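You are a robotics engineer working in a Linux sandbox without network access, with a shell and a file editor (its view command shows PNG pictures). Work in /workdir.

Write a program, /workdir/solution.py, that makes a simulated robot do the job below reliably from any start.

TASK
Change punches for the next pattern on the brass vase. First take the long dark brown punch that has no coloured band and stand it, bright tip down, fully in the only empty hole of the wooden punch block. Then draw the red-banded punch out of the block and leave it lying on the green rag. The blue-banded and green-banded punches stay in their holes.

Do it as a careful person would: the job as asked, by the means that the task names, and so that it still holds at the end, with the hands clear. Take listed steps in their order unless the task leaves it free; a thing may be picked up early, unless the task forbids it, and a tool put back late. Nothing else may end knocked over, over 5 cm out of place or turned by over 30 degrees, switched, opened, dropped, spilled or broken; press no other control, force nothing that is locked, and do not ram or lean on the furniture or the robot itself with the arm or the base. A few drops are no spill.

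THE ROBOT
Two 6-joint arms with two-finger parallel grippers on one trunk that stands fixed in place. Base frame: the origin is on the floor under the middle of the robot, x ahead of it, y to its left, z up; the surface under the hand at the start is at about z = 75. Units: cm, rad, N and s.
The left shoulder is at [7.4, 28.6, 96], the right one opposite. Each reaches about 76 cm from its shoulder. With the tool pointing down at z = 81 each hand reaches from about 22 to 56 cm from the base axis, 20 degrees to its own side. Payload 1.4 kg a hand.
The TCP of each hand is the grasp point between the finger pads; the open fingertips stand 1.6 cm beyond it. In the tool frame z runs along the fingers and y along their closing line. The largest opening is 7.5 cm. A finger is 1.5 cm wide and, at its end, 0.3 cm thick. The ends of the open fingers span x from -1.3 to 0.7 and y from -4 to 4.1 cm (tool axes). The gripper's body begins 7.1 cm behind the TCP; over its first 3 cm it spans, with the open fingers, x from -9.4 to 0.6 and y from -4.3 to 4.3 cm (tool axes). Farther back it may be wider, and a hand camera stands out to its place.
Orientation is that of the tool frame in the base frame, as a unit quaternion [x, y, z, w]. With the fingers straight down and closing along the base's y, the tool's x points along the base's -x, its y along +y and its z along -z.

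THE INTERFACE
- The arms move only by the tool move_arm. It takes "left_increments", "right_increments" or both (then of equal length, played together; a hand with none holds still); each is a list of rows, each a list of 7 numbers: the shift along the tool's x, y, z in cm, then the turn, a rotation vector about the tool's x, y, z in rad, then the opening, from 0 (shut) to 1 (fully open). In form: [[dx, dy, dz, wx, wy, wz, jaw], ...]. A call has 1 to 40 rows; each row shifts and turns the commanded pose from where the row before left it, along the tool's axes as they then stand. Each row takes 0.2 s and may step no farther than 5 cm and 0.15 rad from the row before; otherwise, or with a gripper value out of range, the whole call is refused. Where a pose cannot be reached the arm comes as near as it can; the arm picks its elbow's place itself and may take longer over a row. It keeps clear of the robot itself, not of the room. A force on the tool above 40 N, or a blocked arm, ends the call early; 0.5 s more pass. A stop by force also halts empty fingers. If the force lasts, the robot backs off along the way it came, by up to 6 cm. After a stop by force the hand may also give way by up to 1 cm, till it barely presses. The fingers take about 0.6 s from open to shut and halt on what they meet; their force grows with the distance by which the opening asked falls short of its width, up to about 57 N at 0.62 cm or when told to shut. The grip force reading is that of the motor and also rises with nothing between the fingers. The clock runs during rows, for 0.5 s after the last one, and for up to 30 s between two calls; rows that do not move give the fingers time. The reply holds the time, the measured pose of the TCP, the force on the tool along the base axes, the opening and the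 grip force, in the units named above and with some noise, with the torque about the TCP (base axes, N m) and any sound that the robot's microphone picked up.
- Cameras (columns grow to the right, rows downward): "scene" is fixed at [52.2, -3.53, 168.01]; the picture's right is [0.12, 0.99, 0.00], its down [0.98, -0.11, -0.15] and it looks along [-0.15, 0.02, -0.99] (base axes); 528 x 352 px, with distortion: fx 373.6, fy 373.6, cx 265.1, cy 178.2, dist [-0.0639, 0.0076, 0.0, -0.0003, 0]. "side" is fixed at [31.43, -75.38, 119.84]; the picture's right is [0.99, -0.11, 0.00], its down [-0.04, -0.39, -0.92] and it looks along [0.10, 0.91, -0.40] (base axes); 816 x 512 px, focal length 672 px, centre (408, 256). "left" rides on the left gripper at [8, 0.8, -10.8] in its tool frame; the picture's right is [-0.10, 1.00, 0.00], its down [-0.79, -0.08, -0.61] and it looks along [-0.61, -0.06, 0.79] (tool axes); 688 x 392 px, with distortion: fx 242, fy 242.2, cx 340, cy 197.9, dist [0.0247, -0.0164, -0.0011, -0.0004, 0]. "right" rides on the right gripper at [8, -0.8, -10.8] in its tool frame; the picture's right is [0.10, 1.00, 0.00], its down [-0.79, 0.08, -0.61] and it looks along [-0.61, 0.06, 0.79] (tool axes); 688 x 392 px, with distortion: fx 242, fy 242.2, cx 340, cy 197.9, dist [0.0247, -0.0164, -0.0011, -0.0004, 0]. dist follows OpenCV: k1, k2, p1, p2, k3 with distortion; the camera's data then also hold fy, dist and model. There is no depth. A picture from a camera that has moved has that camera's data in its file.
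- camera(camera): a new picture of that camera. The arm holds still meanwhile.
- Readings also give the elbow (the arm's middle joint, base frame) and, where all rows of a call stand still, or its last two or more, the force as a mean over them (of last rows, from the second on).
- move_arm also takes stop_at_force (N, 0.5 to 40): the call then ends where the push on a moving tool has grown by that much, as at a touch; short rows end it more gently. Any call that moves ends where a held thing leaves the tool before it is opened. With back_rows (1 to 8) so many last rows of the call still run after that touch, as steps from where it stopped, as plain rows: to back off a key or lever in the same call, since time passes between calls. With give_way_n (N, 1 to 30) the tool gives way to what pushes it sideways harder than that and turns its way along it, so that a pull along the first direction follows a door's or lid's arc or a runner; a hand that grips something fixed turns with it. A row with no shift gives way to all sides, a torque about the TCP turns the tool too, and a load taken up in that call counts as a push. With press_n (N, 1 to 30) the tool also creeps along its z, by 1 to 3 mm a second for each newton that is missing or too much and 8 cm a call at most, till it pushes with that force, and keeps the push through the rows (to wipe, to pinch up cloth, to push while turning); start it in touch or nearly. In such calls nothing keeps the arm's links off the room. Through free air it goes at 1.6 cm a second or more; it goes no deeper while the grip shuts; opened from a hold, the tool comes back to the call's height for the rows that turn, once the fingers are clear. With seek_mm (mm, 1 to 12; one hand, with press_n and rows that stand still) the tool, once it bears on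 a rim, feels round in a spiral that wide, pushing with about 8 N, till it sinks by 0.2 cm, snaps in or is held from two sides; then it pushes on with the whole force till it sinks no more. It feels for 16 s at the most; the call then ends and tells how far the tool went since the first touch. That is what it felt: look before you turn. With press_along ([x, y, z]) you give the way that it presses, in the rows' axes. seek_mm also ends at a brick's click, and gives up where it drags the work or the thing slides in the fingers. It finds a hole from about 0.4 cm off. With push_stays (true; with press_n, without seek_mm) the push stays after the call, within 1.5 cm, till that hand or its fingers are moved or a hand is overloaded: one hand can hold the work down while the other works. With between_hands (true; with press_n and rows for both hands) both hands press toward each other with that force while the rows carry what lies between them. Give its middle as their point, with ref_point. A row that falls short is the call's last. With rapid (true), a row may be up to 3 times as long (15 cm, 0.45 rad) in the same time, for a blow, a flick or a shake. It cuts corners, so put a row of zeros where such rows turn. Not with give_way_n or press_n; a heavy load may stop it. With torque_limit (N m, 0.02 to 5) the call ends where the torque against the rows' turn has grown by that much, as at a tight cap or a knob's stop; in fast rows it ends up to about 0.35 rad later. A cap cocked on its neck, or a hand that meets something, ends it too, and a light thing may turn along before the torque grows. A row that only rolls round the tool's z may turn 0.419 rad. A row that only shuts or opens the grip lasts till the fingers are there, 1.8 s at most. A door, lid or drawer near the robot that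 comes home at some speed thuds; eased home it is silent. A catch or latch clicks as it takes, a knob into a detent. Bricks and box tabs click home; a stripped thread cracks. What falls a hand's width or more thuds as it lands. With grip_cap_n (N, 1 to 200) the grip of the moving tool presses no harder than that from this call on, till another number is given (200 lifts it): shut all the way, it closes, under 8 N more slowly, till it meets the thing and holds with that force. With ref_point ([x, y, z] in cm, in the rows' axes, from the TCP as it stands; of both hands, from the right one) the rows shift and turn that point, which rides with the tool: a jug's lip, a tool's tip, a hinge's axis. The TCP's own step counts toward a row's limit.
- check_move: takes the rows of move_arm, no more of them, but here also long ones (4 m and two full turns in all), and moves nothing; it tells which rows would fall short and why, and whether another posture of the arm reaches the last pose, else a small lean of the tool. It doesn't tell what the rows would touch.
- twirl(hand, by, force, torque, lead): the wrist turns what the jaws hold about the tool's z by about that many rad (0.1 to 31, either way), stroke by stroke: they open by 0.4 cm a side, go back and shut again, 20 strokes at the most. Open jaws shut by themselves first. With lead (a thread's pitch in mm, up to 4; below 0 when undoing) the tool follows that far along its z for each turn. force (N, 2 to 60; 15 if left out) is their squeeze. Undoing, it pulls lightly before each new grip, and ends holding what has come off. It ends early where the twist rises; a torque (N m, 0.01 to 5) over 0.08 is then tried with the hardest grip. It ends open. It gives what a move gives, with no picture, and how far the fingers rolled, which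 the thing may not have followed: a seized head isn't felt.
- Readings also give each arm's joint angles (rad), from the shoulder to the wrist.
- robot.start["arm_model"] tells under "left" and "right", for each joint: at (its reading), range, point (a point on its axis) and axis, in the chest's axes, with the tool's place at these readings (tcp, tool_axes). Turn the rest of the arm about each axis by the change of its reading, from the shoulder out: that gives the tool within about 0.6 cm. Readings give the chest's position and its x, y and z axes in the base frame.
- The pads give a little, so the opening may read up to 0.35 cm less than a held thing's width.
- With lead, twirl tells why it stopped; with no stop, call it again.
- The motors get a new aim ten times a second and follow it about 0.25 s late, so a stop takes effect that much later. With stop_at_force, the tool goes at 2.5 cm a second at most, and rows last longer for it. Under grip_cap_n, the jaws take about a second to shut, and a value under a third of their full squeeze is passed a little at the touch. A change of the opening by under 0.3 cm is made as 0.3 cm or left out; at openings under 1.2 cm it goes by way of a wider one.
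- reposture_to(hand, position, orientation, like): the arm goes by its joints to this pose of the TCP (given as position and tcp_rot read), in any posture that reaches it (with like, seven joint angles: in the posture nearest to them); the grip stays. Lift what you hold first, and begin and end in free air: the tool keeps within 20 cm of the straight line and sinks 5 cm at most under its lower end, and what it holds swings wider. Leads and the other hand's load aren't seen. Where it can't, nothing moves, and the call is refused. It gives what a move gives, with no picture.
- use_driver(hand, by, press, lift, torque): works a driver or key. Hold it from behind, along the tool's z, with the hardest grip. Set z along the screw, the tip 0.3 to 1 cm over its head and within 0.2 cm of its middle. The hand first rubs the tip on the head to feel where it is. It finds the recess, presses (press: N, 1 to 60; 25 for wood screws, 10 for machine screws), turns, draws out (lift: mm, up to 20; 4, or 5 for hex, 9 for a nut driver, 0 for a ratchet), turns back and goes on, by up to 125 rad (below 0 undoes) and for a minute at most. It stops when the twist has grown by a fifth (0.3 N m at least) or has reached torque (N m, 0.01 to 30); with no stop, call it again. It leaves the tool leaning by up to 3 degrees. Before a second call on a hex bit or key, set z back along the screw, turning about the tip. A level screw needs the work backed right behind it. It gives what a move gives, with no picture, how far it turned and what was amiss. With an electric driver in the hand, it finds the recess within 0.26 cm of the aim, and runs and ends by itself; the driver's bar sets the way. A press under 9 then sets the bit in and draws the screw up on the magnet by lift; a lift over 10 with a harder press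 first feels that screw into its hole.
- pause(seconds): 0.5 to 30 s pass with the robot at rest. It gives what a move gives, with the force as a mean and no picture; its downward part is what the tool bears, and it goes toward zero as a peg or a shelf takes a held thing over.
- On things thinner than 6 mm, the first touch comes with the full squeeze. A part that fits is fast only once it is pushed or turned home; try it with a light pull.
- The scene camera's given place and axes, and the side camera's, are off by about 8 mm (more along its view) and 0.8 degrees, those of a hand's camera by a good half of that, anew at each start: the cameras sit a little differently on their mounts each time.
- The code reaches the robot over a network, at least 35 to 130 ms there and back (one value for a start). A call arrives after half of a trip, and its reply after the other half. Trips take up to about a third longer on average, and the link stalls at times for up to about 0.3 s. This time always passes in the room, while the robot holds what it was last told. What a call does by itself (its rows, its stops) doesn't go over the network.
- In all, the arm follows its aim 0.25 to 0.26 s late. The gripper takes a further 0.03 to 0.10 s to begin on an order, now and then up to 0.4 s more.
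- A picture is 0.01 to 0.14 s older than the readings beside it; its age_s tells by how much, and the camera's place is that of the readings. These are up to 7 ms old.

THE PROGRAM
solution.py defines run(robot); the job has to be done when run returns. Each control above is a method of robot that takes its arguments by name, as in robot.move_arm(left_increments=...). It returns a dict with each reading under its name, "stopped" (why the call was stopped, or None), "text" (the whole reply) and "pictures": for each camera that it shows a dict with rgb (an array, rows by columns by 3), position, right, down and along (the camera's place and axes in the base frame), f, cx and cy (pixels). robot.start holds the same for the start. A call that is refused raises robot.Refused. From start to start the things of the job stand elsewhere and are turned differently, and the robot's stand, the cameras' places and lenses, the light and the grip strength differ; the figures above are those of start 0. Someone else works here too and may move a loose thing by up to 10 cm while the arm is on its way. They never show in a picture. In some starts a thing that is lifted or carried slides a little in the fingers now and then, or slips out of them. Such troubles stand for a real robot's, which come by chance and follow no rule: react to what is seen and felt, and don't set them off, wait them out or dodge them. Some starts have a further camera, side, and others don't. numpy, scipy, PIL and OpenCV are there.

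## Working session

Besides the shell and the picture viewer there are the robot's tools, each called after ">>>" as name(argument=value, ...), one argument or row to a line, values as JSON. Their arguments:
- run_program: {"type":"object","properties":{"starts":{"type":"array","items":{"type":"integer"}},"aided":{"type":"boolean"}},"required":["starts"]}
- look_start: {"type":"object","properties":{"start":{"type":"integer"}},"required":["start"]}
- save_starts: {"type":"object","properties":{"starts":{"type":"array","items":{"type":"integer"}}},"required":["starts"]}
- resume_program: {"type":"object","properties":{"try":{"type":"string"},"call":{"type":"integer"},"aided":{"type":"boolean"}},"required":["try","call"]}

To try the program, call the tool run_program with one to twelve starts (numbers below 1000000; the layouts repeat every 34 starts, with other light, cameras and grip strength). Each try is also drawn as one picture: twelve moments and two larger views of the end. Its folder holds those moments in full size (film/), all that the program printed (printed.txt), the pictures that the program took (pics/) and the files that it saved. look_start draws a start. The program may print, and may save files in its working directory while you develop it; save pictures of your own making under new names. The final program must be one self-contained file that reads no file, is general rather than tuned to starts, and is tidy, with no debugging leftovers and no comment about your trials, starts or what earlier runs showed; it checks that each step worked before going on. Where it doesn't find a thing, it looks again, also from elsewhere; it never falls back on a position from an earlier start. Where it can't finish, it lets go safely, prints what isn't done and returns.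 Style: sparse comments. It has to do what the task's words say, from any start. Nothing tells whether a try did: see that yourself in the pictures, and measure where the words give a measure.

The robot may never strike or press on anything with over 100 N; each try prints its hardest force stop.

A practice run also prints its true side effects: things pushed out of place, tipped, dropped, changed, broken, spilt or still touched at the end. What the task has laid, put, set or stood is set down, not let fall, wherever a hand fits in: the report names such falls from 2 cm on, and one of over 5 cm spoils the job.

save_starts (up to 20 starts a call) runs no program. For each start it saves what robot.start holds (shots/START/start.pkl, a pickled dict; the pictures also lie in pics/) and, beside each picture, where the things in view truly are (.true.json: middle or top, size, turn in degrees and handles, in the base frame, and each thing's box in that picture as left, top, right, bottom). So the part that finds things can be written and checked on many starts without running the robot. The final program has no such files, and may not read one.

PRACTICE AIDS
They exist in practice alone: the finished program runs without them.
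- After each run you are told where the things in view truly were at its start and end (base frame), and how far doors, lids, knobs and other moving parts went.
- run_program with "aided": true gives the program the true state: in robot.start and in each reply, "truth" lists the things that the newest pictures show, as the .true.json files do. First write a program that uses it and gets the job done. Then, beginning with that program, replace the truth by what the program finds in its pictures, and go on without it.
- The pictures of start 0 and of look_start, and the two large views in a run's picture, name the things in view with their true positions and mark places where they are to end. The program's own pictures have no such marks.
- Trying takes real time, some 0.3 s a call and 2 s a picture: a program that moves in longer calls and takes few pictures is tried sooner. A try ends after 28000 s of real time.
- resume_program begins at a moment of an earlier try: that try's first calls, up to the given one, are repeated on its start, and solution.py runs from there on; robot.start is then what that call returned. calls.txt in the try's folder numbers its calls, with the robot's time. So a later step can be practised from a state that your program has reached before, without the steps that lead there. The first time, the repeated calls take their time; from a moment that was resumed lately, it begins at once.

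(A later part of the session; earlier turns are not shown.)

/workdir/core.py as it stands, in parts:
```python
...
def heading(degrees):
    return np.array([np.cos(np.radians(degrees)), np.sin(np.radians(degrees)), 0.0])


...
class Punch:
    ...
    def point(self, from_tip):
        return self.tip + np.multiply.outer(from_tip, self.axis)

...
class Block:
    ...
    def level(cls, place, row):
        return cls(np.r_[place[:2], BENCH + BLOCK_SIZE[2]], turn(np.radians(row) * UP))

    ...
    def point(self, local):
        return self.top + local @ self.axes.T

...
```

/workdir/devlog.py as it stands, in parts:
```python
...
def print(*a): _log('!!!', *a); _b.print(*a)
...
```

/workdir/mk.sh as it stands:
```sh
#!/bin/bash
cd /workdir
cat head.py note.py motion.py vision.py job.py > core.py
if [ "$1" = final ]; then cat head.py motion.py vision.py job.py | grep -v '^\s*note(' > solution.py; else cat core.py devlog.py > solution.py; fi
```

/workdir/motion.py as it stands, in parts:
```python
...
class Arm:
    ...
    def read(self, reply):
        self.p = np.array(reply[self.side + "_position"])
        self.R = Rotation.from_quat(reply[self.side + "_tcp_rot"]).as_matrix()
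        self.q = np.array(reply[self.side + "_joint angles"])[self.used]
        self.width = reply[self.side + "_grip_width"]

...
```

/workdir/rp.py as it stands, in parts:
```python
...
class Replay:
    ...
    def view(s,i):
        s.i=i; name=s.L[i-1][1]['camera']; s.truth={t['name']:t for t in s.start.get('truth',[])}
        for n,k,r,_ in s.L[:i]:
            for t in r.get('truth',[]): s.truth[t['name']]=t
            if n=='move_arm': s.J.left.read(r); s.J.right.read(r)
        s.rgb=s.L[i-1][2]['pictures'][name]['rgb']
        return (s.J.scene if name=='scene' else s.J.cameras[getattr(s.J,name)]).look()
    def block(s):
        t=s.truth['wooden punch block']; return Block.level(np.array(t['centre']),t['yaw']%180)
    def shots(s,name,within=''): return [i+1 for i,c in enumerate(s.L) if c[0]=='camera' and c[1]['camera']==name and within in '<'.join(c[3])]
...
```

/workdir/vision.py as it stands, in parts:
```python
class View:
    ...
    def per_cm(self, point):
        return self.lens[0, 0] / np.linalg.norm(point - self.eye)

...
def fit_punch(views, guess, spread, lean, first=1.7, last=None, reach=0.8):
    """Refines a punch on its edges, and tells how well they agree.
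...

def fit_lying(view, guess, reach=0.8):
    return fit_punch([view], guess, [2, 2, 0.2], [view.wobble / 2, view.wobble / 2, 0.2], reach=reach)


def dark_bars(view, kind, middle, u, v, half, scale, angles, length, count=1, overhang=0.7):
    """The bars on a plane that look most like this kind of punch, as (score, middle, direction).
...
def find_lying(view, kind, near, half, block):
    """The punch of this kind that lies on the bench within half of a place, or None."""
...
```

View /workdir/m0.png

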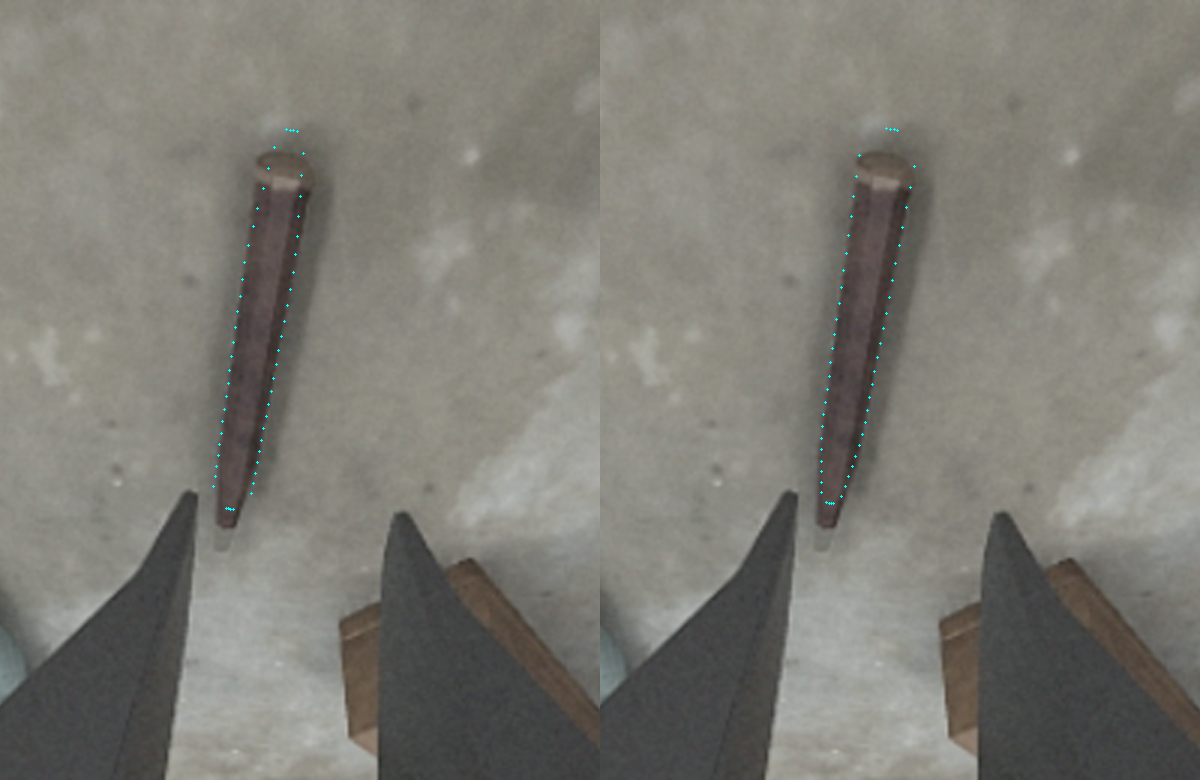

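```bash
cd /workdir && python3 - <<'E'
s=open('vision.py').read()
s=s.replace('''def fit_lying(view, guess, reach=0.8):
    return fit_punch([view], guess, [2, 2, 0.2], [view.wobble / 2, view.wobble / 2, 0.2], reach=reach)
''','''def fit_lying(view, guess, reach=0.8):
    fits = [fit_punch([view], Punch(guess.kind, guess.point(slide), guess.axis), [2, 2, 0.2],
                      [view.wobble / 2, view.wobble / 2, 0.2], reach=reach) for slide in (0, -0.9, 0.9)]
    return max(fits, key=lambda fit: fit[1] - 0.06 * np.linalg.norm(fit[0].tip - fits[0][0].tip))
''')
open('vision.py','w').write(s)
E
./mk.sh; cat > t10.py <<'E'
from rp import *
import glob
N=[]; core.note=lambda *a:N.append(a)
res={'scene':[],'right':[]}
for d in sorted(glob.glob('runs/00[89]*')+glob.glob('runs/010*'))+['runs/012_start46']:
    r=Replay(d[5:])
    ix=r.shots('scene')[:2]+[i for i in r.shots('right','pick') if 'travel' in r.L[i-2][3]][:2]
    for i in ix:
        v=r.view(i); t=r.truth.get('dark chasing punch')
        if not t:
            if i>8: continue
            t=dict(centre=[44,-7.5,75.6],yaw=42); b=Block.level(np.array([45,12.]),90)
        else: b=r.block()
        c=np.array(t['centre']); cam=r.L[i-1][1]['camera']
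        if c[2]>77: continue
        N.clear(); p=find_lying(v,'dark',c,12,b) if cam=='right' else find_lying(v,'dark',np.array([48,-5,75.]),40,b)
        if not p: print(d,i,'none'); continue
        f=[n for n in N if n[0]=='fits'][-1][1]; k=(v.per_cm(c)/4)**2
        ok=-p.axis@heading(t['yaw'])>0; m=abs(f[0]*k+f[1]-f[2]*k-f[3])*(1 if ok else -1)
        res[cam].append(m)
        if m<(.3 if cam=='scene' else 1): print(d[5:],i,cam,f,'margin %.2f'%m,p.middle-c)
for k in res: print(k,len(res[k]),np.percentile(res[k],[0,10,50]))
E
python3 t10.py
```

```text
008_start0 3 scene [1.   0.21 0.94 0.19] margin 0.09 [-0.85  0.11  0.  ]
009_start1 7 right [1.   0.38 0.88 0.5 ] margin 0.79 [-0.24 -1.54  0.  ]
009_start9 3 scene [0.98 0.25 0.92 0.08] margin 0.22 [-1.    0.39  0.  ]
010_start35 7 right [1.   0.31 0.85 0.5 ] margin 0.84 [-0.32 -1.44  0.  ]
010_start9 3 scene [0.98 0.25 0.92 0.07] margin 0.22 [-1.    0.39  0.  ]
010_start9 19 scene [0.98 0.25 0.94 0.15] margin 0.13 [-0.97  0.39  0.  ]
010_start9 23 right [ 1.   -0.23  0.79  0.25] margin 0.71 [0.63 1.59 0.  ]
012_start46 7 right [0.81 0.5  1.   0.  ] margin 0.96 [0.87 1.04 0.  ]
scene 44 [0.09 0.38 0.71]
right 45 [0.71 1.26 2.33]
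```

```bash
cd /workdir; ls; wc -l head.py motion.py vision.py job.py; cat mk.sh; cat head.py motion.py
```

```text
cam.py
core.py
devlog.py
dump.py
head.py
job.py
kin.py
m0.png
m1.png
mk.sh
mont.py
motion.py
motion_v1.py
note.py
pics
probe.py
proto.py
rp.py
runs
shots
sm.py
solution.py
start0
t1.py
t10.py
t2.py
t3.py
t4.py
t5.py
t6.py
t7.py
t8.py
t9.py
tf.py
tp.py
tq.py
tv.py
tw.py
tz.py
vision.py
vision_v1.py
  134 head.py
  160 motion.py
  428 vision.py
  508 job.py
 1230 total
#!/bin/bash
cd /workdir
cat head.py note.py motion.py vision.py job.py > core.py
if [ "$1" = final ]; then cat head.py motion.py vision.py job.py | grep -v '^\s*note(' > solution.py; else cat core.py devlog.py > solution.py; fi
"""Stands the dark punch in the block's empty hole, then lays the red-banded punch on the rag.

The right arm does the work and the left hand's camera watches the block. Lengths are in cm.
"""
from collections import namedtuple
from itertools import combinations, product

import cv2
import numpy as np
from scipy import ndimage
from scipy.optimize import minimize
from scipy.spatial.distance import cdist
from scipy.spatial.transform import Rotation

UP = np.array([0.0, 0.0, 1.0])
BENCH = 75.0
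BLOCK_SIZE = np.array([18.0, 6.0, 5.5])
HOLES = np.array([[along, 0.0, 0.0] for along in (-6.75, -2.25, 2.25, 6.75)])
HOLE_WIDTH, HOLE_DEPTH = 1.7, 4.3
PUNCH_RADIUS, BRIGHT_TIP, BAND_MIDDLE = 0.6, 1.3, 6.25
PUNCH_TAPER = ([1.3, 2.8, 4.3], [0.28, 0.47, 0.63])

FULL_OPENING = 7.5
# A straighter elbow sags and makes the force readings run wild.
LEAST_ELBOW_BEND = 0.55
JOINT_PLAY = np.array([3, 9, 5, 4, 4, 5]) * 1e-3
# The shape of a finger, by distance behind the TCP.
FINGER_THICKNESS = ([-1.3, -0.3, 1, 2.5, 4, 5.5], [0.23, 0.42, 0.63, 1.2, 1.85, 2.42])
FINGER_RELIEF = ([-1.6, 0.7, 3], [0.02, 0.1, 0.25])
FINGER_BACK = ([-1.6, 3, 4.8], [-0.5, -4.7, -9.3])
FINGER_FRONT = 0.7
CAMERA_PLACE = np.array([8.0, 0.0, -10.8])
CHEST_LOW, CHEST_HIGH = np.array([-16.5, -38.0, 60.0]), np.array([16.5, 38.0, 87.5])


class Setback(Exception):
    """A step did not work; the job goes on from what is seen next."""


def unit(v):
    return v / np.linalg.norm(v, axis=-1, keepdims=True)


def turn(vector):
    return Rotation.from_rotvec(vector).as_matrix()


def turn_vector(matrix):
    return Rotation.from_matrix(matrix).as_rotvec()


def heading(degrees):
    return np.array([np.cos(np.radians(degrees)), np.sin(np.radians(degrees)), 0.0])


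def bearing(v):
    return np.degrees(np.arctan2(v[1], v[0]))


def angle_between(a, b):
    return np.degrees(np.arccos(np.clip(unit(a) @ unit(b), -1, 1)))


def pointing(azimuth, dip):
    """Tool axes with the fingers toward azimuth and dip degrees below level, camera beneath."""
    z = heading(azimuth) * np.cos(np.radians(dip)) - UP * np.sin(np.radians(dip))
    y = heading(azimuth + 90)
    return np.c_[np.cross(y, z), y, z]


def frame(first, second):
    third = unit(np.cross(first, second))
    return np.c_[first, np.cross(third, first), third]


def box_distance(points, half):
    beyond = np.abs(points) - half
    return np.linalg.norm(np.maximum(beyond, 0), axis=-1) + np.minimum(beyond.max(-1), 0)


def sized(points, radius):
    return np.concatenate([points, np.broadcast_to(radius, points.shape[:-1])[..., None]], -1)


class Punch:
    def __init__(self, kind, tip, axis):
        """The kind is "dark" or the colour of the band; the axis runs from the tip to the head."""
        self.kind, self.tip, self.axis = kind, tip, unit(axis)
        self.length = 12.5 if kind == "dark" else 11.5

    def point(self, from_tip):
        return self.tip + np.multiply.outer(from_tip, self.axis)

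    @property
    def middle(self):
        return self.point(self.length / 2)

    def placed(self, p, R):
        return Punch(self.kind, p + R @ self.tip, R @ self.axis)

    def relative(self, p, R):
        return Punch(self.kind, (self.tip - p) @ R, self.axis @ R)

    def balls(self, radius=0.7):
        return sized(self.point(np.linspace(0.5, self.length - 0.5, 12)), radius)


class Block:
    def __init__(self, top, axes):
        """The middle of the top face, and the axes: along the row of holes, across it, up."""
        self.top, self.axes = top, axes

    @classmethod
    def level(cls, place, row):
        return cls(np.r_[place[:2], BENCH + BLOCK_SIZE[2]], turn(np.radians(row) * UP))

    @property
    def row(self):
        return bearing(self.axes[:, 0])

    def point(self, local):
        return self.top + local @ self.axes.T

    def local(self, point):
        return (point - self.top) @ self.axes

    def corners(self):
        return self.point(np.array(list(product((-0.5, 0.5), (-0.5, 0.5), (-1, 0)))) * BLOCK_SIZE)

    def distance(self, points):
        return box_distance(self.local(points) + UP * BLOCK_SIZE / 2, BLOCK_SIZE / 2)

    def seated(self, kind, hole):
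        return Punch(kind, self.point(HOLES[hole] - HOLE_DEPTH * UP), self.axes[:, 2])


def finger_edges(opening, side, z):
    """The outer front edge and the inner back edge of a finger, in the tool frame."""
    front = np.c_[np.full_like(z, FINGER_FRONT), side * (opening / 2 + np.interp(-z, *FINGER_THICKNESS)), z]
    back = np.c_[np.interp(-z, *FINGER_BACK), side * (opening / 2 + np.interp(-z, *FINGER_RELIEF)), z]
    return front, back


def hand_balls(opening):
    """Balls (x, y, z, radius) in the tool frame that cover the fingers, the body and the camera."""
    balls = []
    for z in np.linspace(1.4, -5.5, 9):
        radius = np.interp(-z, *FINGER_THICKNESS) / 2
        for x in np.arange(FINGER_FRONT - radius, np.interp(-z, *FINGER_BACK), -max(1.0, 2 * radius)):
            balls += [[x, side * (opening / 2 + radius), z, radius] for side in (-1, 1)]
    balls += [[x, y, -7.5, 1.8] for x in np.linspace(-8.3, -0.8, 4) for y in np.linspace(-3.5, 3.5, 4)]
    balls += [[-4.4, 0, z, 3.2] for z in (-11, -14, -17)]
    balls += [[x, 0, -12.8, 1.2] for x in (0, 2, 4, 6)] + [[8.5, 0, -12.5, 2.4]]
    return np.array(balls)


class Arm:
    """An arm, moved along paths in joint space. held is the punch in its hand, in the tool frame."""

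    def __init__(self, robot, side):
        self.robot, self.side = robot, side
        start = robot.start
        model = start["arm_model"][side]
        chest, origin = np.array(start["chest axes"]).T, np.array(start["chest position"])
        self.used = [i for i, (low, high) in enumerate(model["range"]) if high > low]
        self.zero = np.array(model["at"])[self.used]
        self.low, self.high = np.array(model["range"])[self.used].T
        self.low[2] = LEAST_ELBOW_BEND
        self.pivots = np.array(model["point"])[self.used] @ chest.T + origin
        self.axes = unit(np.array(model["axis"])[self.used] @ chest.T)
        self.tcp = chest @ model["tcp"] + origin
        self.tool = turn(turn_vector(chest @ np.array(model["tool_axes"]).T))
        self.read(start)
        self.aim = self.q.copy()
        self.slack = np.zeros(6)
        self.opening = FULL_OPENING
        self.held = None

    def read(self, reply):
        self.p = np.array(reply[self.side + "_position"])
        self.R = Rotation.from_quat(reply[self.side + "_tcp_rot"]).as_matrix()
        self.q = np.array(reply[self.side + "_joint angles"])[self.used]
        self.width = reply[self.side + "_grip_width"]

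    def forward(self, q):
        """TCP, tool axes, joint pivots and joint axes for one posture or a stack of them."""
        lead = q.shape[:-1]
        steps = turn(((q - self.zero)[..., None] * self.axes).reshape(-1, 3)).reshape(*lead, 6, 3, 3)
        R, shift, pivots, axes = np.broadcast_to(np.eye(3), (*lead, 3, 3)), 0.0, [], []
        for i in range(6):
            pivots.append(R @ self.pivots[i] + shift)
            axes.append(R @ self.axes[i])
            R = R @ steps[..., i, :, :]
            shift = pivots[-1] - R @ self.pivots[i]
        return R @ self.tcp + shift, R @ self.tool, np.stack(pivots, -2), np.stack(axes, -2)

    def nearest(self, p, R, seed, margin=0.04):
        """Postures nearest to the given poses, and by how much they miss."""
        q = np.broadcast_to(seed, (*p.shape[:-1], 6)).astype(float)
        for _ in range(30):
            tcp, tool, pivots, axes = self.forward(q)
            error = np.concatenate([p - tcp, 20 * turn_vector(R @ tool.swapaxes(-1, -2))], -1)
            if np.abs(error).max() < 0.005:
                break
            J = np.concatenate([np.cross(axes, tcp[..., None, :] - pivots), 20 * axes], -1)
            step = np.linalg.solve(J @ J.swapaxes(-1, -2) + 0.5 * np.eye(6), J @ error[..., None])[..., 0]
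            step /= np.maximum(1, np.abs(step).max(-1, keepdims=True) / 0.4)
            q = np.clip(q + step, self.low + margin, self.high - margin)
        return q, np.linalg.norm(error, axis=-1)

    def postures(self, p, R, margin=0.1):
        """Postures for a stack of poses, and which of them reach."""
        seeds = np.array([[0.5, 0.7, 1.5, 0.7, 1.57, roll] for roll in (-1.2, 1.2)])
        q, miss = self.nearest(np.repeat(p, 2, 0), np.repeat(R, 2, 0), np.tile(seeds, (len(p), 1)), margin)
        best = 2 * np.arange(len(p)) + miss.reshape(-1, 2).argmin(1)
        return q[best], miss[best] < 0.1

    def shifted(self, q, shifts):
        p, R, _, _ = self.forward(q)
        return self.nearest(p + shifts, R, q)[0]

    def balls(self, q, opening, held):
        """Balls that cover the hand, its load and the forearm, for a stack of postures."""
        local = np.vstack([hand_balls(opening)] + ([held.balls()] if held else []))
        p, R, pivots, axes = self.forward(q)
        links = np.concatenate([np.linspace(pivots[:, 2], pivots[:, 3], 5, axis=1), pivots[:, 4:5],
                                pivots[:, 4:5] - 4 * axes[:, 4:5]], 1)
        return np.concatenate([sized(p[:, None] + local[:, :3] @ R.swapaxes(1, 2), local[:, 3]), sized(links, 3.8)], 1)

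    def path(self, start, aims, step):
        path = [start]
        for aim in aims:
            p, R, _, _ = self.forward(np.linspace(path[-1], aim, 13))
            longest = np.linalg.norm(np.diff(p, axis=0), axis=1).max() / step
            widest = np.linalg.norm(turn_vector(R[:-1].swapaxes(1, 2) @ R[1:]), axis=1).max() / min(0.05 * step, 0.13)
            path.extend(np.linspace(path[-1], aim, int(12 * max(longest, widest)) + 2)[1:])

    def play(self, *aims, step=2.5):
        path = self.path(self.aim, aims, step)
        p, R, _, _ = self.forward(path)
        back = R[:-1].swapaxes(1, 2)
        rows = np.c_[(back @ np.diff(p, axis=0)[..., None])[..., 0], turn_vector(back @ R[1:]),
                     np.full(len(back), self.opening / FULL_OPENING)]
        before, change = self.q, path[-1] - self.aim
        for first in range(0, len(rows), 40):
            reply = self.robot.move_arm(**{self.side + "_increments": rows[first:first + 40].tolist()})
            self.read(reply)
            trouble = reply["stopped"] or "out of reach" in reply["text"] and "the pose is out of reach"
            if trouble:
                break
        moved = self.q - before
        self.slack = np.where(np.abs(moved) > 0.0025, np.sign(moved), np.clip(self.slack + change / JOINT_PLAY, -1, 1))
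        self.aim = self.q.copy() if trouble else path[-1]
        if self.held and self.width < 0.7:
            self.held = None
            raise Setback("the punch slipped out of the fingers")
        if trouble:
            raise Setback(f"the {self.side} arm fell short: {trouble}")

    def nudge(self, p, R, step=1.0):
        """One move toward a pose close by, allowing for the friction in each joint."""
        tcp, tool, _, _ = self.forward(self.q)
        goal, _ = self.nearest(tcp + p - self.p, R @ self.R.T @ tool, self.q, 0.02)
        error = goal - self.q
        change = np.where(np.abs(error) > 0.0015, error + JOINT_PLAY * (np.sign(error) - self.slack), 0)
        self.play(np.clip(self.aim + change, self.low + 0.01, self.high - 0.01), step=step)

    def servo(self, place, R, point, within=0.2, tries=4):
        """Brings a point that rides with the tool to a place."""
        for _ in range(tries):
            off = (self.p + self.R @ point - place) * [1, 1, 0.5]
            if max(np.linalg.norm(off), 8 * np.linalg.norm(turn_vector(R @ self.R.T))) < within:
                return
            self.nudge(place - R @ point, R)

    def relax(self):
        self.play(self.q.copy())

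    def set_opening(self, opening):
        self.opening = opening
        self.play(self.aim)

    def sink(self, place, R, point, step=0.6):
        """Lowers the point toward a place; True if something stopped it on the way."""
        stalls = 0
        while stalls < 2:
            height = (self.p + self.R @ point)[2]
            if height < place[2] + 0.1:
                return False
            self.nudge(np.r_[place[:2], height - step] - R @ point, R, 0.5)
            stalls = stalls + 1 if height - (self.p + self.R @ point)[2] < 0.25 * step else 0
        self.relax()
        return True
```

```bash
cd /workdir; cat vision.py
```

```text
class View:
    """A picture with its camera. Colours are log ratios to the colour of the bench top."""

    def __init__(self, picture, tint=None, shift=0.0, wobble=0.08, hidden=()):
        """wobble is how far the camera's axes may be off; hidden are convex bodies that block the view."""
        self.eye = np.array(picture["position"], float) + shift
        self.axes = np.array([picture["right"], picture["down"], picture["along"]], float)
        self.lens = np.array([[picture["f"], 0, picture["cx"]], [0, picture.get("fy", picture["f"]), picture["cy"]],
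                              [0, 0, 1]], float)
        self.dist = np.array(picture.get("dist", np.zeros(5)), float)
        self.wobble = wobble
        logs = np.log(cv2.GaussianBlur(np.asarray(picture["rgb"], np.float32), (0, 0), 0.7) + 4)
        mask = np.zeros(logs.shape[:2], np.uint8)
        for body in hidden:
            cv2.fillConvexPoly(mask, cv2.convexHull(np.int32(self.pixels(body))), 1)
        logs[cv2.dilate(mask, np.ones((7, 7))) > 0] = np.nan
        maps = [logs.mean(2), logs[..., 0] - logs[..., 1], logs[..., 2] - logs[..., 1]]
        if tint is None:
            bench = np.mgrid[36:70:0.5, -40:40:0.5, BENCH:BENCH + 1].reshape(3, -1).T
            seen = np.stack([self.at(m, bench) for m in maps], 1)
            seen = seen[np.isfinite(seen[:, 0])]
            tint = np.median(seen[seen[:, 0] > np.percentile(seen[:, 0], 75) - 0.5], 0)
        self.tint = tint
        self.light, self.red, self.blue = (m - t for m, t in zip(maps, tint))
        self.steel = -self.light - 2 * np.clip(-self.blue - 0.05, 0, 0.25)
        self.shade = -np.minimum(np.exp(-self.steel), 1.3)
        self.wood = np.clip(self.red - 0.6 * self.blue - np.clip(-1.6 * self.blue - 2.4 * self.red, 0, None)
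                            - 2 * np.clip(self.blue + 0.03, 0, None), 0.05, 0.33)

    def pixels(self, points):
        local = (points - self.eye) @ self.axes.T
        x, y = np.moveaxis(np.clip(local[..., :2] / np.maximum(local[..., 2:], 1e-3), -2, 2), -1, 0)
        k1, k2, p1, p2, k3 = self.dist
        r2 = np.minimum(x * x + y * y, 3.5)
        gain = 1 + r2 * (k1 + r2 * (k2 + r2 * k3))
        bent = np.stack([x * gain + 2 * p1 * x * y + p2 * (r2 + 2 * x * x),
                         y * gain + 2 * p2 * x * y + p1 * (r2 + 2 * y * y)], -1)
        return bent * self.lens.diagonal()[:2] + self.lens[:2, 2]

    def ground(self, pixel, height):
        flat = cv2.undistortPoints(np.array(pixel, float).reshape(1, 1, 2), self.lens, self.dist)
        ray = unit(np.r_[flat.ravel(), 1] @ self.axes)
        return self.eye + ray * (height - self.eye[2]) / min(ray[2], -0.05)

    def at(self, image, points):
        return sample(image, self.pixels(points))

    def per_cm(self, point):
        return self.lens[0, 0] / np.linalg.norm(point - self.eye)

    def register(self, seen, block):
        """Moves the camera so that the block as it is seen falls on the block as it is known."""
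        self.eye, self.axes = block.point(seen.local(self.eye)), self.axes @ seen.axes @ block.axes.T


def sample(image, pixels):
    return ndimage.map_coordinates(image, [pixels[..., 1], pixels[..., 0]], order=1, cval=np.nan)


def typical(values):
    values = values[np.isfinite(values)]
    return np.median(values) if len(values) else np.nan


def sheet(middle, u, v, half, scale):
    """A square grid of points, columns along u and rows along v."""
    steps = np.arange(-round(half * scale), round(half * scale) + 1) / scale
    return middle + steps[None, :, None] * u + steps[:, None, None] * v


def edge(view, image, points, along, outward, weight=1.0, inset=0.0):
    """Places where an image is expected to fall off outward: image, pixels, normals and weight."""
    pixels = view.pixels(points)
    normals = unit((view.pixels(points + 0.01 * along) - pixels)[:, ::-1] * [1, -1] + 1e-12)
    normals *= np.sign(((view.pixels(points + 0.01 * outward) - pixels) * normals).sum(1))[:, None]
    return image, pixels - inset * normals, normals, weight


def fit_edges(outline, spread, reaches):
    """Fits the parameters of outline(x), which start at zero, to the edges in the pictures.

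    Returns them with, for each part of the outline, which of its visible points lie on an edge."""
    spread = np.array(spread, float)
    x = np.zeros(len(spread))
    for reach in reaches:
        parts = outline(x)
        steps = np.arange(-reach - 2, reach + 2.1, 0.5)
        profiles = np.vstack([sample(image, px[:, None] + steps[:, None] * n[:, None]) for image, px, n, _ in parts])
        inside = np.isfinite(profiles[:, np.abs(steps) < 3]).all(1)
        fall = np.nan_to_num(-2 * ndimage.gaussian_filter1d(profiles, 1.6, order=1, truncate=2.5))
        peak = (fall * np.exp(-0.4 * (steps / reach) ** 2))[:, 3:-3].argmax(1) + 3
        a, b, c = (fall[np.arange(len(fall)), peak + k] for k in (-1, 0, 1))
        offset = steps[peak] + 0.5 * np.clip(0.5 * (a - c) / np.minimum(a - 2 * b + c, -1e-6), -1, 1)
        weight = np.concatenate([np.full(len(px), w) for _, px, _, w in parts]) * inside * np.clip(b / 0.02 - 1, 0, 1)
        pixels, normals = (np.vstack([part[k] for part in parts]) for k in (1, 2))
        J = np.stack([((np.vstack([part[1] for part in outline(x + d)]) - pixels) * normals).sum(1) * 1e3
                      for d in np.diag(1e-3 * spread)], 1)
        change = np.zeros(len(x))
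        for tolerance in np.geomspace(2 * reach, max(0.3 * reach, 0.8), 6):
            residual = offset - J @ change
            w = 0.5 * weight / (1 + (residual / tolerance) ** 2) ** 2
            change = np.linalg.solve((J.T * w) @ J + np.eye(len(x)), (J.T * w) @ offset - x / spread)
        x = x + change * spread
    good = (weight > 0) & (np.abs(offset - J @ change) < 1.3)
    ends = np.cumsum([len(part[1]) for part in parts])[:-1]
    return x, [g[seen] for g, seen in zip(np.split(good, ends), np.split(inside, ends))]


def share(groups, least=8):
    flags = np.concatenate(groups)
    return flags.sum() / max(len(flags), least)


def mount_shift(view, arm):
    """How far a hand's camera sits from its given place, in the tool frame, as the fingers show."""

    def outline(x):
        parts = []
        for side in (-1, 1):
            for k, z in enumerate((np.linspace(1.2, -5.4, 23), np.linspace(1.2, -2.5, 10))):
                points, onward = (arm.p + (finger_edges(arm.width, side, z + d)[k] - x) @ arm.R.T for d in (0, 0.1))
                parts.append(edge(view, view.steel, points, onward - points, (1 - 2 * k) * side * arm.R[:, 1]))
            end = np.array([[FINGER_FRONT, side * (arm.width / 2 + y), 1.38] for y in (0.1, 0.15, 0.2)])
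            parts.append(edge(view, view.steel, arm.p + (end - x) @ arm.R.T, arm.R[:, 1], arm.R[:, 0]))
        return parts

    x, good = fit_edges(outline, [0.5] * 3, [20, 12, 6, 3, 2])
    return x if share(good) > 0.7 else np.zeros(3)


class Camera:
    def __init__(self, robot, name, arm=None):
        self.robot, self.name, self.arm = robot, name, arm
        view = View(robot.start["pictures"][name])
        self.tint = view.tint
        self.shift = mount_shift(view, arm) if arm else np.zeros(3)

    def look(self):
        picture, arm = self.robot.camera(camera=self.name)["pictures"][self.name], self.arm
        if not arm:
            return View(picture, self.tint, self.shift, 0.015)
        bodies = [np.array(list(product((-9.8, 0.9), (-5.2, 5.2), (-12, -5.5))))]
        for side in (-1, 1):
            front, back = finger_edges(arm.width, side, np.array([1.6, -3, -5.5, -8]))
            bodies.append(np.vstack([front, back, np.c_[front[:, 0], back[:, 1:]]]))
        if arm.held:
            ends = arm.held.point(np.array([0, arm.held.length]))
            bodies.append(np.vstack([ends + offset for offset in 0.8 * np.r_[np.eye(3), -np.eye(3)]]))
        return View(picture, self.tint, arm.R @ self.shift, 0.08, [arm.p + body @ arm.R.T for body in bodies])


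def block_outline(view, block, eye):
    """The silhouette, then the rims of the holes, as seen from eye (in the block's own axes)."""
    middle, half, axis = -UP * BLOCK_SIZE / 2, BLOCK_SIZE / 2, np.eye(3)
    points, along, outward = [], [], []
    for (i, j), a, b in product(combinations(range(3), 2), (-1, 1), (-1, 1)):
        if (a * (eye - middle)[i] > half[i]) != (b * (eye - middle)[j] > half[j]):
            k = 3 - i - j
            for s in np.arange(0.5 - half[k], half[k] - 0.4, 0.5):
                points.append(middle + (a * axis[i] + b * axis[j]) * half + s * axis[k])
                along.append(axis[k])
                outward.append(a * axis[i] + b * axis[j])
    parts = [edge(view, view.wood, block.point(np.array(points)), along @ block.axes.T, outward @ block.axes.T,
                  inset=0.8)]
    outward = np.repeat(np.r_[axis[:2], -axis[:2]], 4, 0)
    along = np.cross(UP, outward)
    rim = HOLE_WIDTH * (outward / 2 + along * np.tile([-0.3, -0.1, 0.1, 0.3], 4)[:, None])
    return parts + [edge(view, view.shade, block.point(hole + rim), along @ block.axes.T, outward @ block.axes.T)
                    for hole in HOLES]


def fit_block(view, block):
    """Refines a block on its edges, and tells how well they agree."""
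    spread = [3, 3, 20 * view.wobble, view.wobble, view.wobble, 0.3]
    for reaches, used in ((view.per_cm(block.top) * np.array([1.3, 0.9, 0.6]), 1), ([4, 3, 2, 2], None)):
        guess, eye = block, block.local(view.eye)

        def moved(x):
            return Block(guess.top + x[:3], turn(x[3:]) @ guess.axes)

        x, good = fit_edges(lambda x: block_outline(view, moved(x), eye)[:used], spread, np.maximum(reaches, 2))
        block = moved(x)
    return block, min(share(good[:1], 60), share(good[1:], 24) + 0.25)


def find_block(view, expected=None):
    """The block as this camera sees it, or None."""
    row = expected.row if expected else 90.0
    mask = cv2.morphologyEx(np.uint8(view.wood > 0.2), cv2.MORPH_OPEN, np.ones((3, 3)))
    _, _, stats, middles = cv2.connectedComponentsWithStats(cv2.morphologyEx(mask, cv2.MORPH_CLOSE, np.ones((7, 7))))
    reward = np.float32((mask - 0.4) * np.isfinite(view.wood))

    def misfit(x):
        hull = cv2.convexHull(np.int32(8 * view.pixels(Block.level(x, 5 * x[2]).corners())))
        return -cv2.sumElems(reward * cv2.fillConvexPoly(np.zeros_like(mask), hull, 1, shift=3))[0]

    guesses = [np.r_[expected.top[:2], row / 5]] if expected else []
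    for area, pixel in sorted(zip(stats[1:, 4], middles[1:].tolist()), reverse=True)[:5]:
        place = view.ground(pixel, BENCH + 4)
        whole = cv2.contourArea(cv2.convexHull(np.float32(view.pixels(Block.level(place, row).corners()))))
        if 15 < place[0] < 75 and abs(place[1]) < 50 and 0.3 * whole < area < 2 * whole:
            guesses.append(min((np.r_[place[:2], (row + a) / 5] for a in range(-90, 90, 15)), key=misfit))
    best, best_quality = None, 0.6
    for x in guesses:
        x = minimize(misfit, x, method="Nelder-Mead",
                     options={"initial_simplex": x + np.r_[[[0, 0, 0]], 1.5 * np.eye(3)], "maxfev": 70}).x
        block, quality = fit_block(view, Block.level(x, row + (5 * x[2] - row + 90) % 180 - 90))
        if quality > best_quality:
            best, best_quality = block, quality
        if best_quality > 0.8:
            break
    note("block", round(best_quality, 2))
    return best


def band_colour(view, points):
    """The colour of the band that covers a good part of these points, or None."""
    red, blue = view.at(view.red, points), view.at(view.blue, points)
    votes = {"red": (red > 0.5) & (blue > -0.25), "blue": (blue > 0.35) & (red < -0.15),
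             "green": (red < -0.3) & (blue < -0.08)}
    colour = max(votes, key=lambda name: votes[name].mean())
    return colour if votes[colour].mean() > 0.15 else None


def hole_contents(view, block):
    """For each hole "empty" or the kind of punch that stands in it; None where that is unclear."""
    found, up = [], block.axes[:, 2]
    for index, hole in enumerate(block.point(HOLES)):
        side = unit(np.cross(up, view.eye - hole))
        wood = typical(view.at(view.steel, hole + 1.9 * np.r_[block.axes.T[:2], -block.axes.T[:2]]))
        mouth = typical(view.at(view.steel, sheet(hole, *block.axes.T[:2], 0.5, 6)))
        behind = np.max([typical(view.at(view.steel, sheet(hole + 2 * np.cross(up, side) + k * side,
                                                           *block.axes.T[:2], 0.3, 10))) for k in (-0.5, 0, 0.5)])
        band = sheet(block.seated("dark", index).point(BAND_MIDDLE), side, up, 0.9, 6)
        plain = "dark" if behind > wood + 0.4 else "empty" if behind < wood + 0.25 < mouth else None
        found.append(band_colour(view, band) or (plain if np.isfinite(view.at(view.red, band)).all() else None))
        note("hole", np.array([mouth - wood, behind - wood]), found[-1])
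    return found


def punch_outline(view, punch, first, last):
    """Both flanks between two distances from the tip, then the ends of the dark shaft."""
    s = np.linspace(first, last, 24)
    side = unit(np.cross(punch.axis, punch.middle - view.eye))
    parts = [edge(view, view.shade, punch.point(s) + sign * np.interp(s, *PUNCH_TAPER)[:, None] * side, punch.axis,
                  sign * side) for sign in (-1, 1)]
    bulge = PUNCH_RADIUS * abs(punch.axis @ unit(punch.point(punch.length) - view.eye))
    across = np.array([-0.12, -0.04, 0.04, 0.12])[:, None] * side
    for end, sign, shown in ((BRIGHT_TIP, -1, first <= 2), (punch.length - 0.15 + bulge, 1, last >= punch.length - 1)):
        parts.append(edge(view, view.shade, punch.point(end) + across, side, sign * punch.axis, float(shown)))
    return parts


def fit_punch(views, guess, spread, lean, first=1.7, last=None, reach=0.8):
    """Refines a punch on its edges, and tells how well they agree.

    spread (cm) and lean (rad) say, by axis, how far the guess may be off."""
    last = last or guess.length - 0.6

    def moved(x):
        axis = turn(x[3:]) @ guess.axis
        return Punch(guess.kind, guess.middle + x[:3] - axis * guess.length / 2, axis)

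    reaches = np.maximum(views[0].per_cm(guess.middle) * reach * np.array([1, 0.6, 0.4, 0.2]), 2)
    x, good = fit_edges(lambda x: [part for view in views for part in punch_outline(view, moved(x), first, last)],
                        np.r_[spread, lean], reaches)
    return moved(x), min(share(good[i:i + 2], 20) for i in range(0, len(good), 4))


def fit_lying(view, guess, reach=0.8):
    fits = [fit_punch([view], Punch(guess.kind, guess.point(slide), guess.axis), [2, 2, 0.2],
                      [view.wobble / 2, view.wobble / 2, 0.2], reach=reach) for slide in (0, -0.9, 0.9)]
    return max(fits, key=lambda fit: fit[1] - 0.06 * np.linalg.norm(fit[0].tip - fits[0][0].tip))


def dark_bars(view, kind, middle, u, v, half, scale, angles, length, count=1, overhang=0.7):
    """The bars on a plane that look most like this kind of punch, as (score, middle, direction).

    Angles are from u toward v; overhang weighs against bars that go on beyond the length."""
    grid = sheet(middle, u, v, half + length / 2 + 2, scale)
    images = np.float32(np.dstack([view.at(view.steel, grid), view.at(view.red, grid)]))
    images = cv2.GaussianBlur(images, (3, 3), 0.15 * scale)
    size, flank, span = len(grid), round(1.1 * scale), round(length * scale) | 1
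    centre, found = (size - 1) / 2, []
    outside = np.linalg.norm(grid - middle, axis=-1) > half
    for angle in angles:
        M = cv2.getRotationMatrix2D((centre, centre), float(angle), 1)
        steel, red = cv2.split(cv2.warpAffine(images, M, (size, size), borderValue=(np.nan, np.nan)))
        ridge = steel - np.maximum(np.roll(steel, flank, 0), np.roll(steel, -flank, 0))
        ridge = cv2.blur(np.clip(np.nan_to_num(ridge), -0.1, 0.5), (1, scale - 3 | 1))
        inner, outer = (cv2.boxFilter(ridge, -1, (n, 1), normalize=False) for n in (span, span + 2 * round(2 * scale)))
        score = (inner - overhang * (outer - inner)) / span + 0.02 * cv2.blur(np.nan_to_num(steel), (span, 1))
        red = np.nan_to_num(red)
        if kind == "dark":
            score *= np.clip(cv2.blur(np.clip(red, -0.4, 0.2), (span, 1)) / 0.08, 0.2, 1)
        else:
            score *= np.clip(cv2.dilate(red, np.ones((1, span))) / 0.4, 0.2, 1)
        score[outside] = -1
        direction = u * np.cos(np.radians(angle)) + v * np.sin(np.radians(angle))
        across = v * np.cos(np.radians(angle)) - u * np.sin(np.radians(angle))
        for _ in range(count):
            _, top, _, (column, row) = cv2.minMaxLoc(score)
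            found.append((top, middle + ((column - centre) * direction + (row - centre) * across) / scale, direction))
            cv2.circle(score, (column, row), round(4 * scale), -1, -1)
    kept = []
    for bar in sorted(found, key=lambda bar: -bar[0]):
        if len(kept) < count and all(np.linalg.norm(bar[1] - other[1]) > 3 for other in kept):
            kept.append(bar)
    return kept


def find_lying(view, kind, near, half, block):
    """The punch of this kind that lies on the bench within half of a place, or None."""
    length = Punch(kind, near, UP).length
    bars = dark_bars(view, kind, np.r_[near[:2], BENCH + PUNCH_RADIUS], heading(0), heading(90), half,
                     4 if half > 20 else 6, np.arange(0, 180, 3), length - BRIGHT_TIP, 5)
    heads = block.point(np.array(list(product((-9.5, 9.5), (-2.5, 2.5), (0, 9)))))
    screens = [cv2.convexHull(np.float32(view.pixels(body))) for body in (block.corners(), heads)]
    for score, middle, direction in bars:
        if score < 0.15 or any(cv2.pointPolygonTest(hull, view.pixels(middle).tolist(), False) > 0 for hull in screens):
            continue
        shaft = middle + np.linspace(-4.5, 4.5, 37)[:, None] * direction
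        red, blue = view.at(view.red, shaft), view.at(view.blue, shaft)
        banded = np.sum((red > max(typical(red) + 0.25, 0.3)) & (blue > -0.25)) >= 2
        brown = 0.07 < typical(red) < 0.35 and typical(blue) > -0.1
        note("bar", round(score, 2), middle, np.array([typical(red), typical(blue)]), banded)
        if not (banded and typical(red) < 0.12 if kind == "red" else brown and not banded):
            continue
        fits = [fit_lying(view, Punch(kind, middle - axis * (length + BRIGHT_TIP) / 2, axis))
                for axis in (direction, -direction)]
        # Close up, the edges tell the tip from the head; from afar, only the width does.
        punch, quality = max(fits, key=lambda fit: fit[1] * (view.per_cm(middle) / 4) ** 2 + taper(view, fit[0]))
        note("fits", np.array([[q, taper(view, f)] for f, q in fits]).ravel())
        if quality > (0.5 if banded else 0.65):
            return Punch(kind, np.r_[punch.tip[:2], BENCH + PUNCH_RADIUS], punch.axis * [1, 1, 0])
    return None


def taper(view, punch):
    """By how much the shaft looks slimmer at its tip end than at its head end."""
    across = np.linspace(-1.1, 1.1, 23)[:, None] * unit(np.cross(punch.axis, punch.middle - view.eye))
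    dark = np.exp(typical(view.at(view.light, punch.point(np.linspace(4, 10, 20))[:, None] + across[8:15])))
    widths = []
    for s in (np.linspace(1.6, 2.6, 6), punch.length - np.linspace(0.7, 1.7, 6)):
        strip = np.exp(view.at(view.light, punch.point(s)[:, None] + across))
        ground = np.linspace(strip[:, 0], strip[:, -1], 23, axis=1)
        cover = (ground - strip) / np.maximum(ground - dark, 0.05)
        widths.append(typical(0.1 * np.clip(2 * cover - 0.5, 0, 1).sum(1)))
    return np.clip(np.nan_to_num(widths[1] - widths[0]), -0.5, 0.5)


def find_upright(views, guess, half, first, last):
    """A punch that hangs or stands near a guess, and how well its edges agree."""
    middle, normals, misses = guess.point((first + last) / 2), [guess.axis], [[0, 0]]
    for view in views:
        side = unit(np.cross(guess.axis, middle - view.eye))
        _, place, axis = dark_bars(view, guess.kind, middle, guess.axis, side, half, 10, np.arange(-21, 21.1, 1.5),
                                   last - first, overhang=0)[0]
        normals.append(unit(np.cross(axis, place - view.eye)))
        misses.append(np.array([place - middle, -guess.axis]) @ normals[-1])
    shift, lean = np.linalg.lstsq(normals, misses, rcond=0.1)[0].T
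    axis = unit(guess.axis + lean)
    punch = Punch(guess.kind, middle + shift - axis * (first + last) / 2, axis)
    for _ in range(2):
        if first < 2:
            punch.tip = punch.point(shaft_end(views, punch, last, -4) - BRIGHT_TIP)
        punch, quality = fit_punch(views, punch, [0.4, 0.4, 0.3], [0.08, 0.08, 0.01], first, last, 0.6)
    return punch, quality


def shaft_end(views, punch, start, stop):
    """How far from the tip the dark shaft ends, going along it from start toward stop."""
    s = np.linspace(start, stop, 120)
    shade = np.fmin.reduce([view.at(view.shade, punch.point(s)) for view in views])
    level = typical(shade[:30])
    return s[np.argmax(np.cumsum(np.where(shade < level - 0.16, -4, np.isfinite(shade))))]


def head_down(views, punch, quality, last):
    """Whether the lower end of a hanging punch looks more like a head than like a tip."""
    flipped = Punch(punch.kind, punch.point(punch.length + BRIGHT_TIP), -punch.axis)
    other = fit_punch(views, flipped, [0.2] * 3, [0.03] * 3, punch.length + BRIGHT_TIP - last, reach=0.5)[1]
    note("flipped", quality, other)
    return other > quality + 0.05


def stands_home(view, block, hole):
    """Whether the head of the dark punch is as low as it is with the tip on the floor of the hole."""
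    seated = block.seated("dark", hole)
    punch, _ = find_upright([view], seated, 1.3, HOLE_DEPTH + 0.6, seated.length - 1.2)
    head = punch.point(shaft_end([view], punch, HOLE_DEPTH + 1, seated.length + 4))
    note("head", block.local(head), _)
    return block.local(head)[2] < seated.length - HOLE_DEPTH + 1.2


class Rag:
    def __init__(self, grid, mask, whole):
        """mask tells which points of the grid, two to a cm, the rag covers."""
        self.origin, self.points, self.whole = grid[0, 0], grid[mask], whole
        self.depth = (ndimage.distance_transform_edt(mask) - ndimage.distance_transform_edt(~mask)) / 2

    def inside(self, points):
        """How far points lie within the rag's outline."""
        return np.nan_to_num(sample(self.depth, 2 * (points - self.origin)[..., :2]), nan=-20)


def find_rag(view):
    grid = sheet(np.array([55, -5, BENCH + 1]), heading(0), heading(90), 50, 2)
    red, light = view.at(view.red, grid), view.at(view.light, grid)
    mask = cv2.morphologyEx(np.uint8((red < -0.11) & (light > -0.75)), cv2.MORPH_OPEN, np.ones((3, 3)))
    labels, count = ndimage.label(cv2.morphologyEx(mask, cv2.MORPH_CLOSE, np.ones((7, 7))))
    patches = [ndimage.binary_fill_holes(labels == label) for label in range(1, count + 1)]
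    patches = [patch for patch in patches
               if ndimage.distance_transform_edt(patch).max() > 5 and typical(light[patch]) > -0.45]
    if not patches:
        return None
    patch = max(patches, key=np.sum)
    return Rag(grid, patch, np.isfinite(red[ndimage.binary_dilation(patch, iterations=2)]).all())


def rag_around(view, punch):
    """The share of rag on both sides of a punch that lies, or would lie, on the bench."""
    sides = np.array([-2, -1.6, -1.2, 1.2, 1.6, 2])[:, None, None] * np.cross(UP, punch.axis)
    red = view.at(view.red, punch.point(np.linspace(1, punch.length - 1, 12)) + sides)
    note("rag around", np.mean(red[np.isfinite(red)] < -0.07), np.isfinite(red).mean(), np.nanpercentile(red, [10, 50, 90]))
    return share([red[np.isfinite(red)] < -0.07])
```

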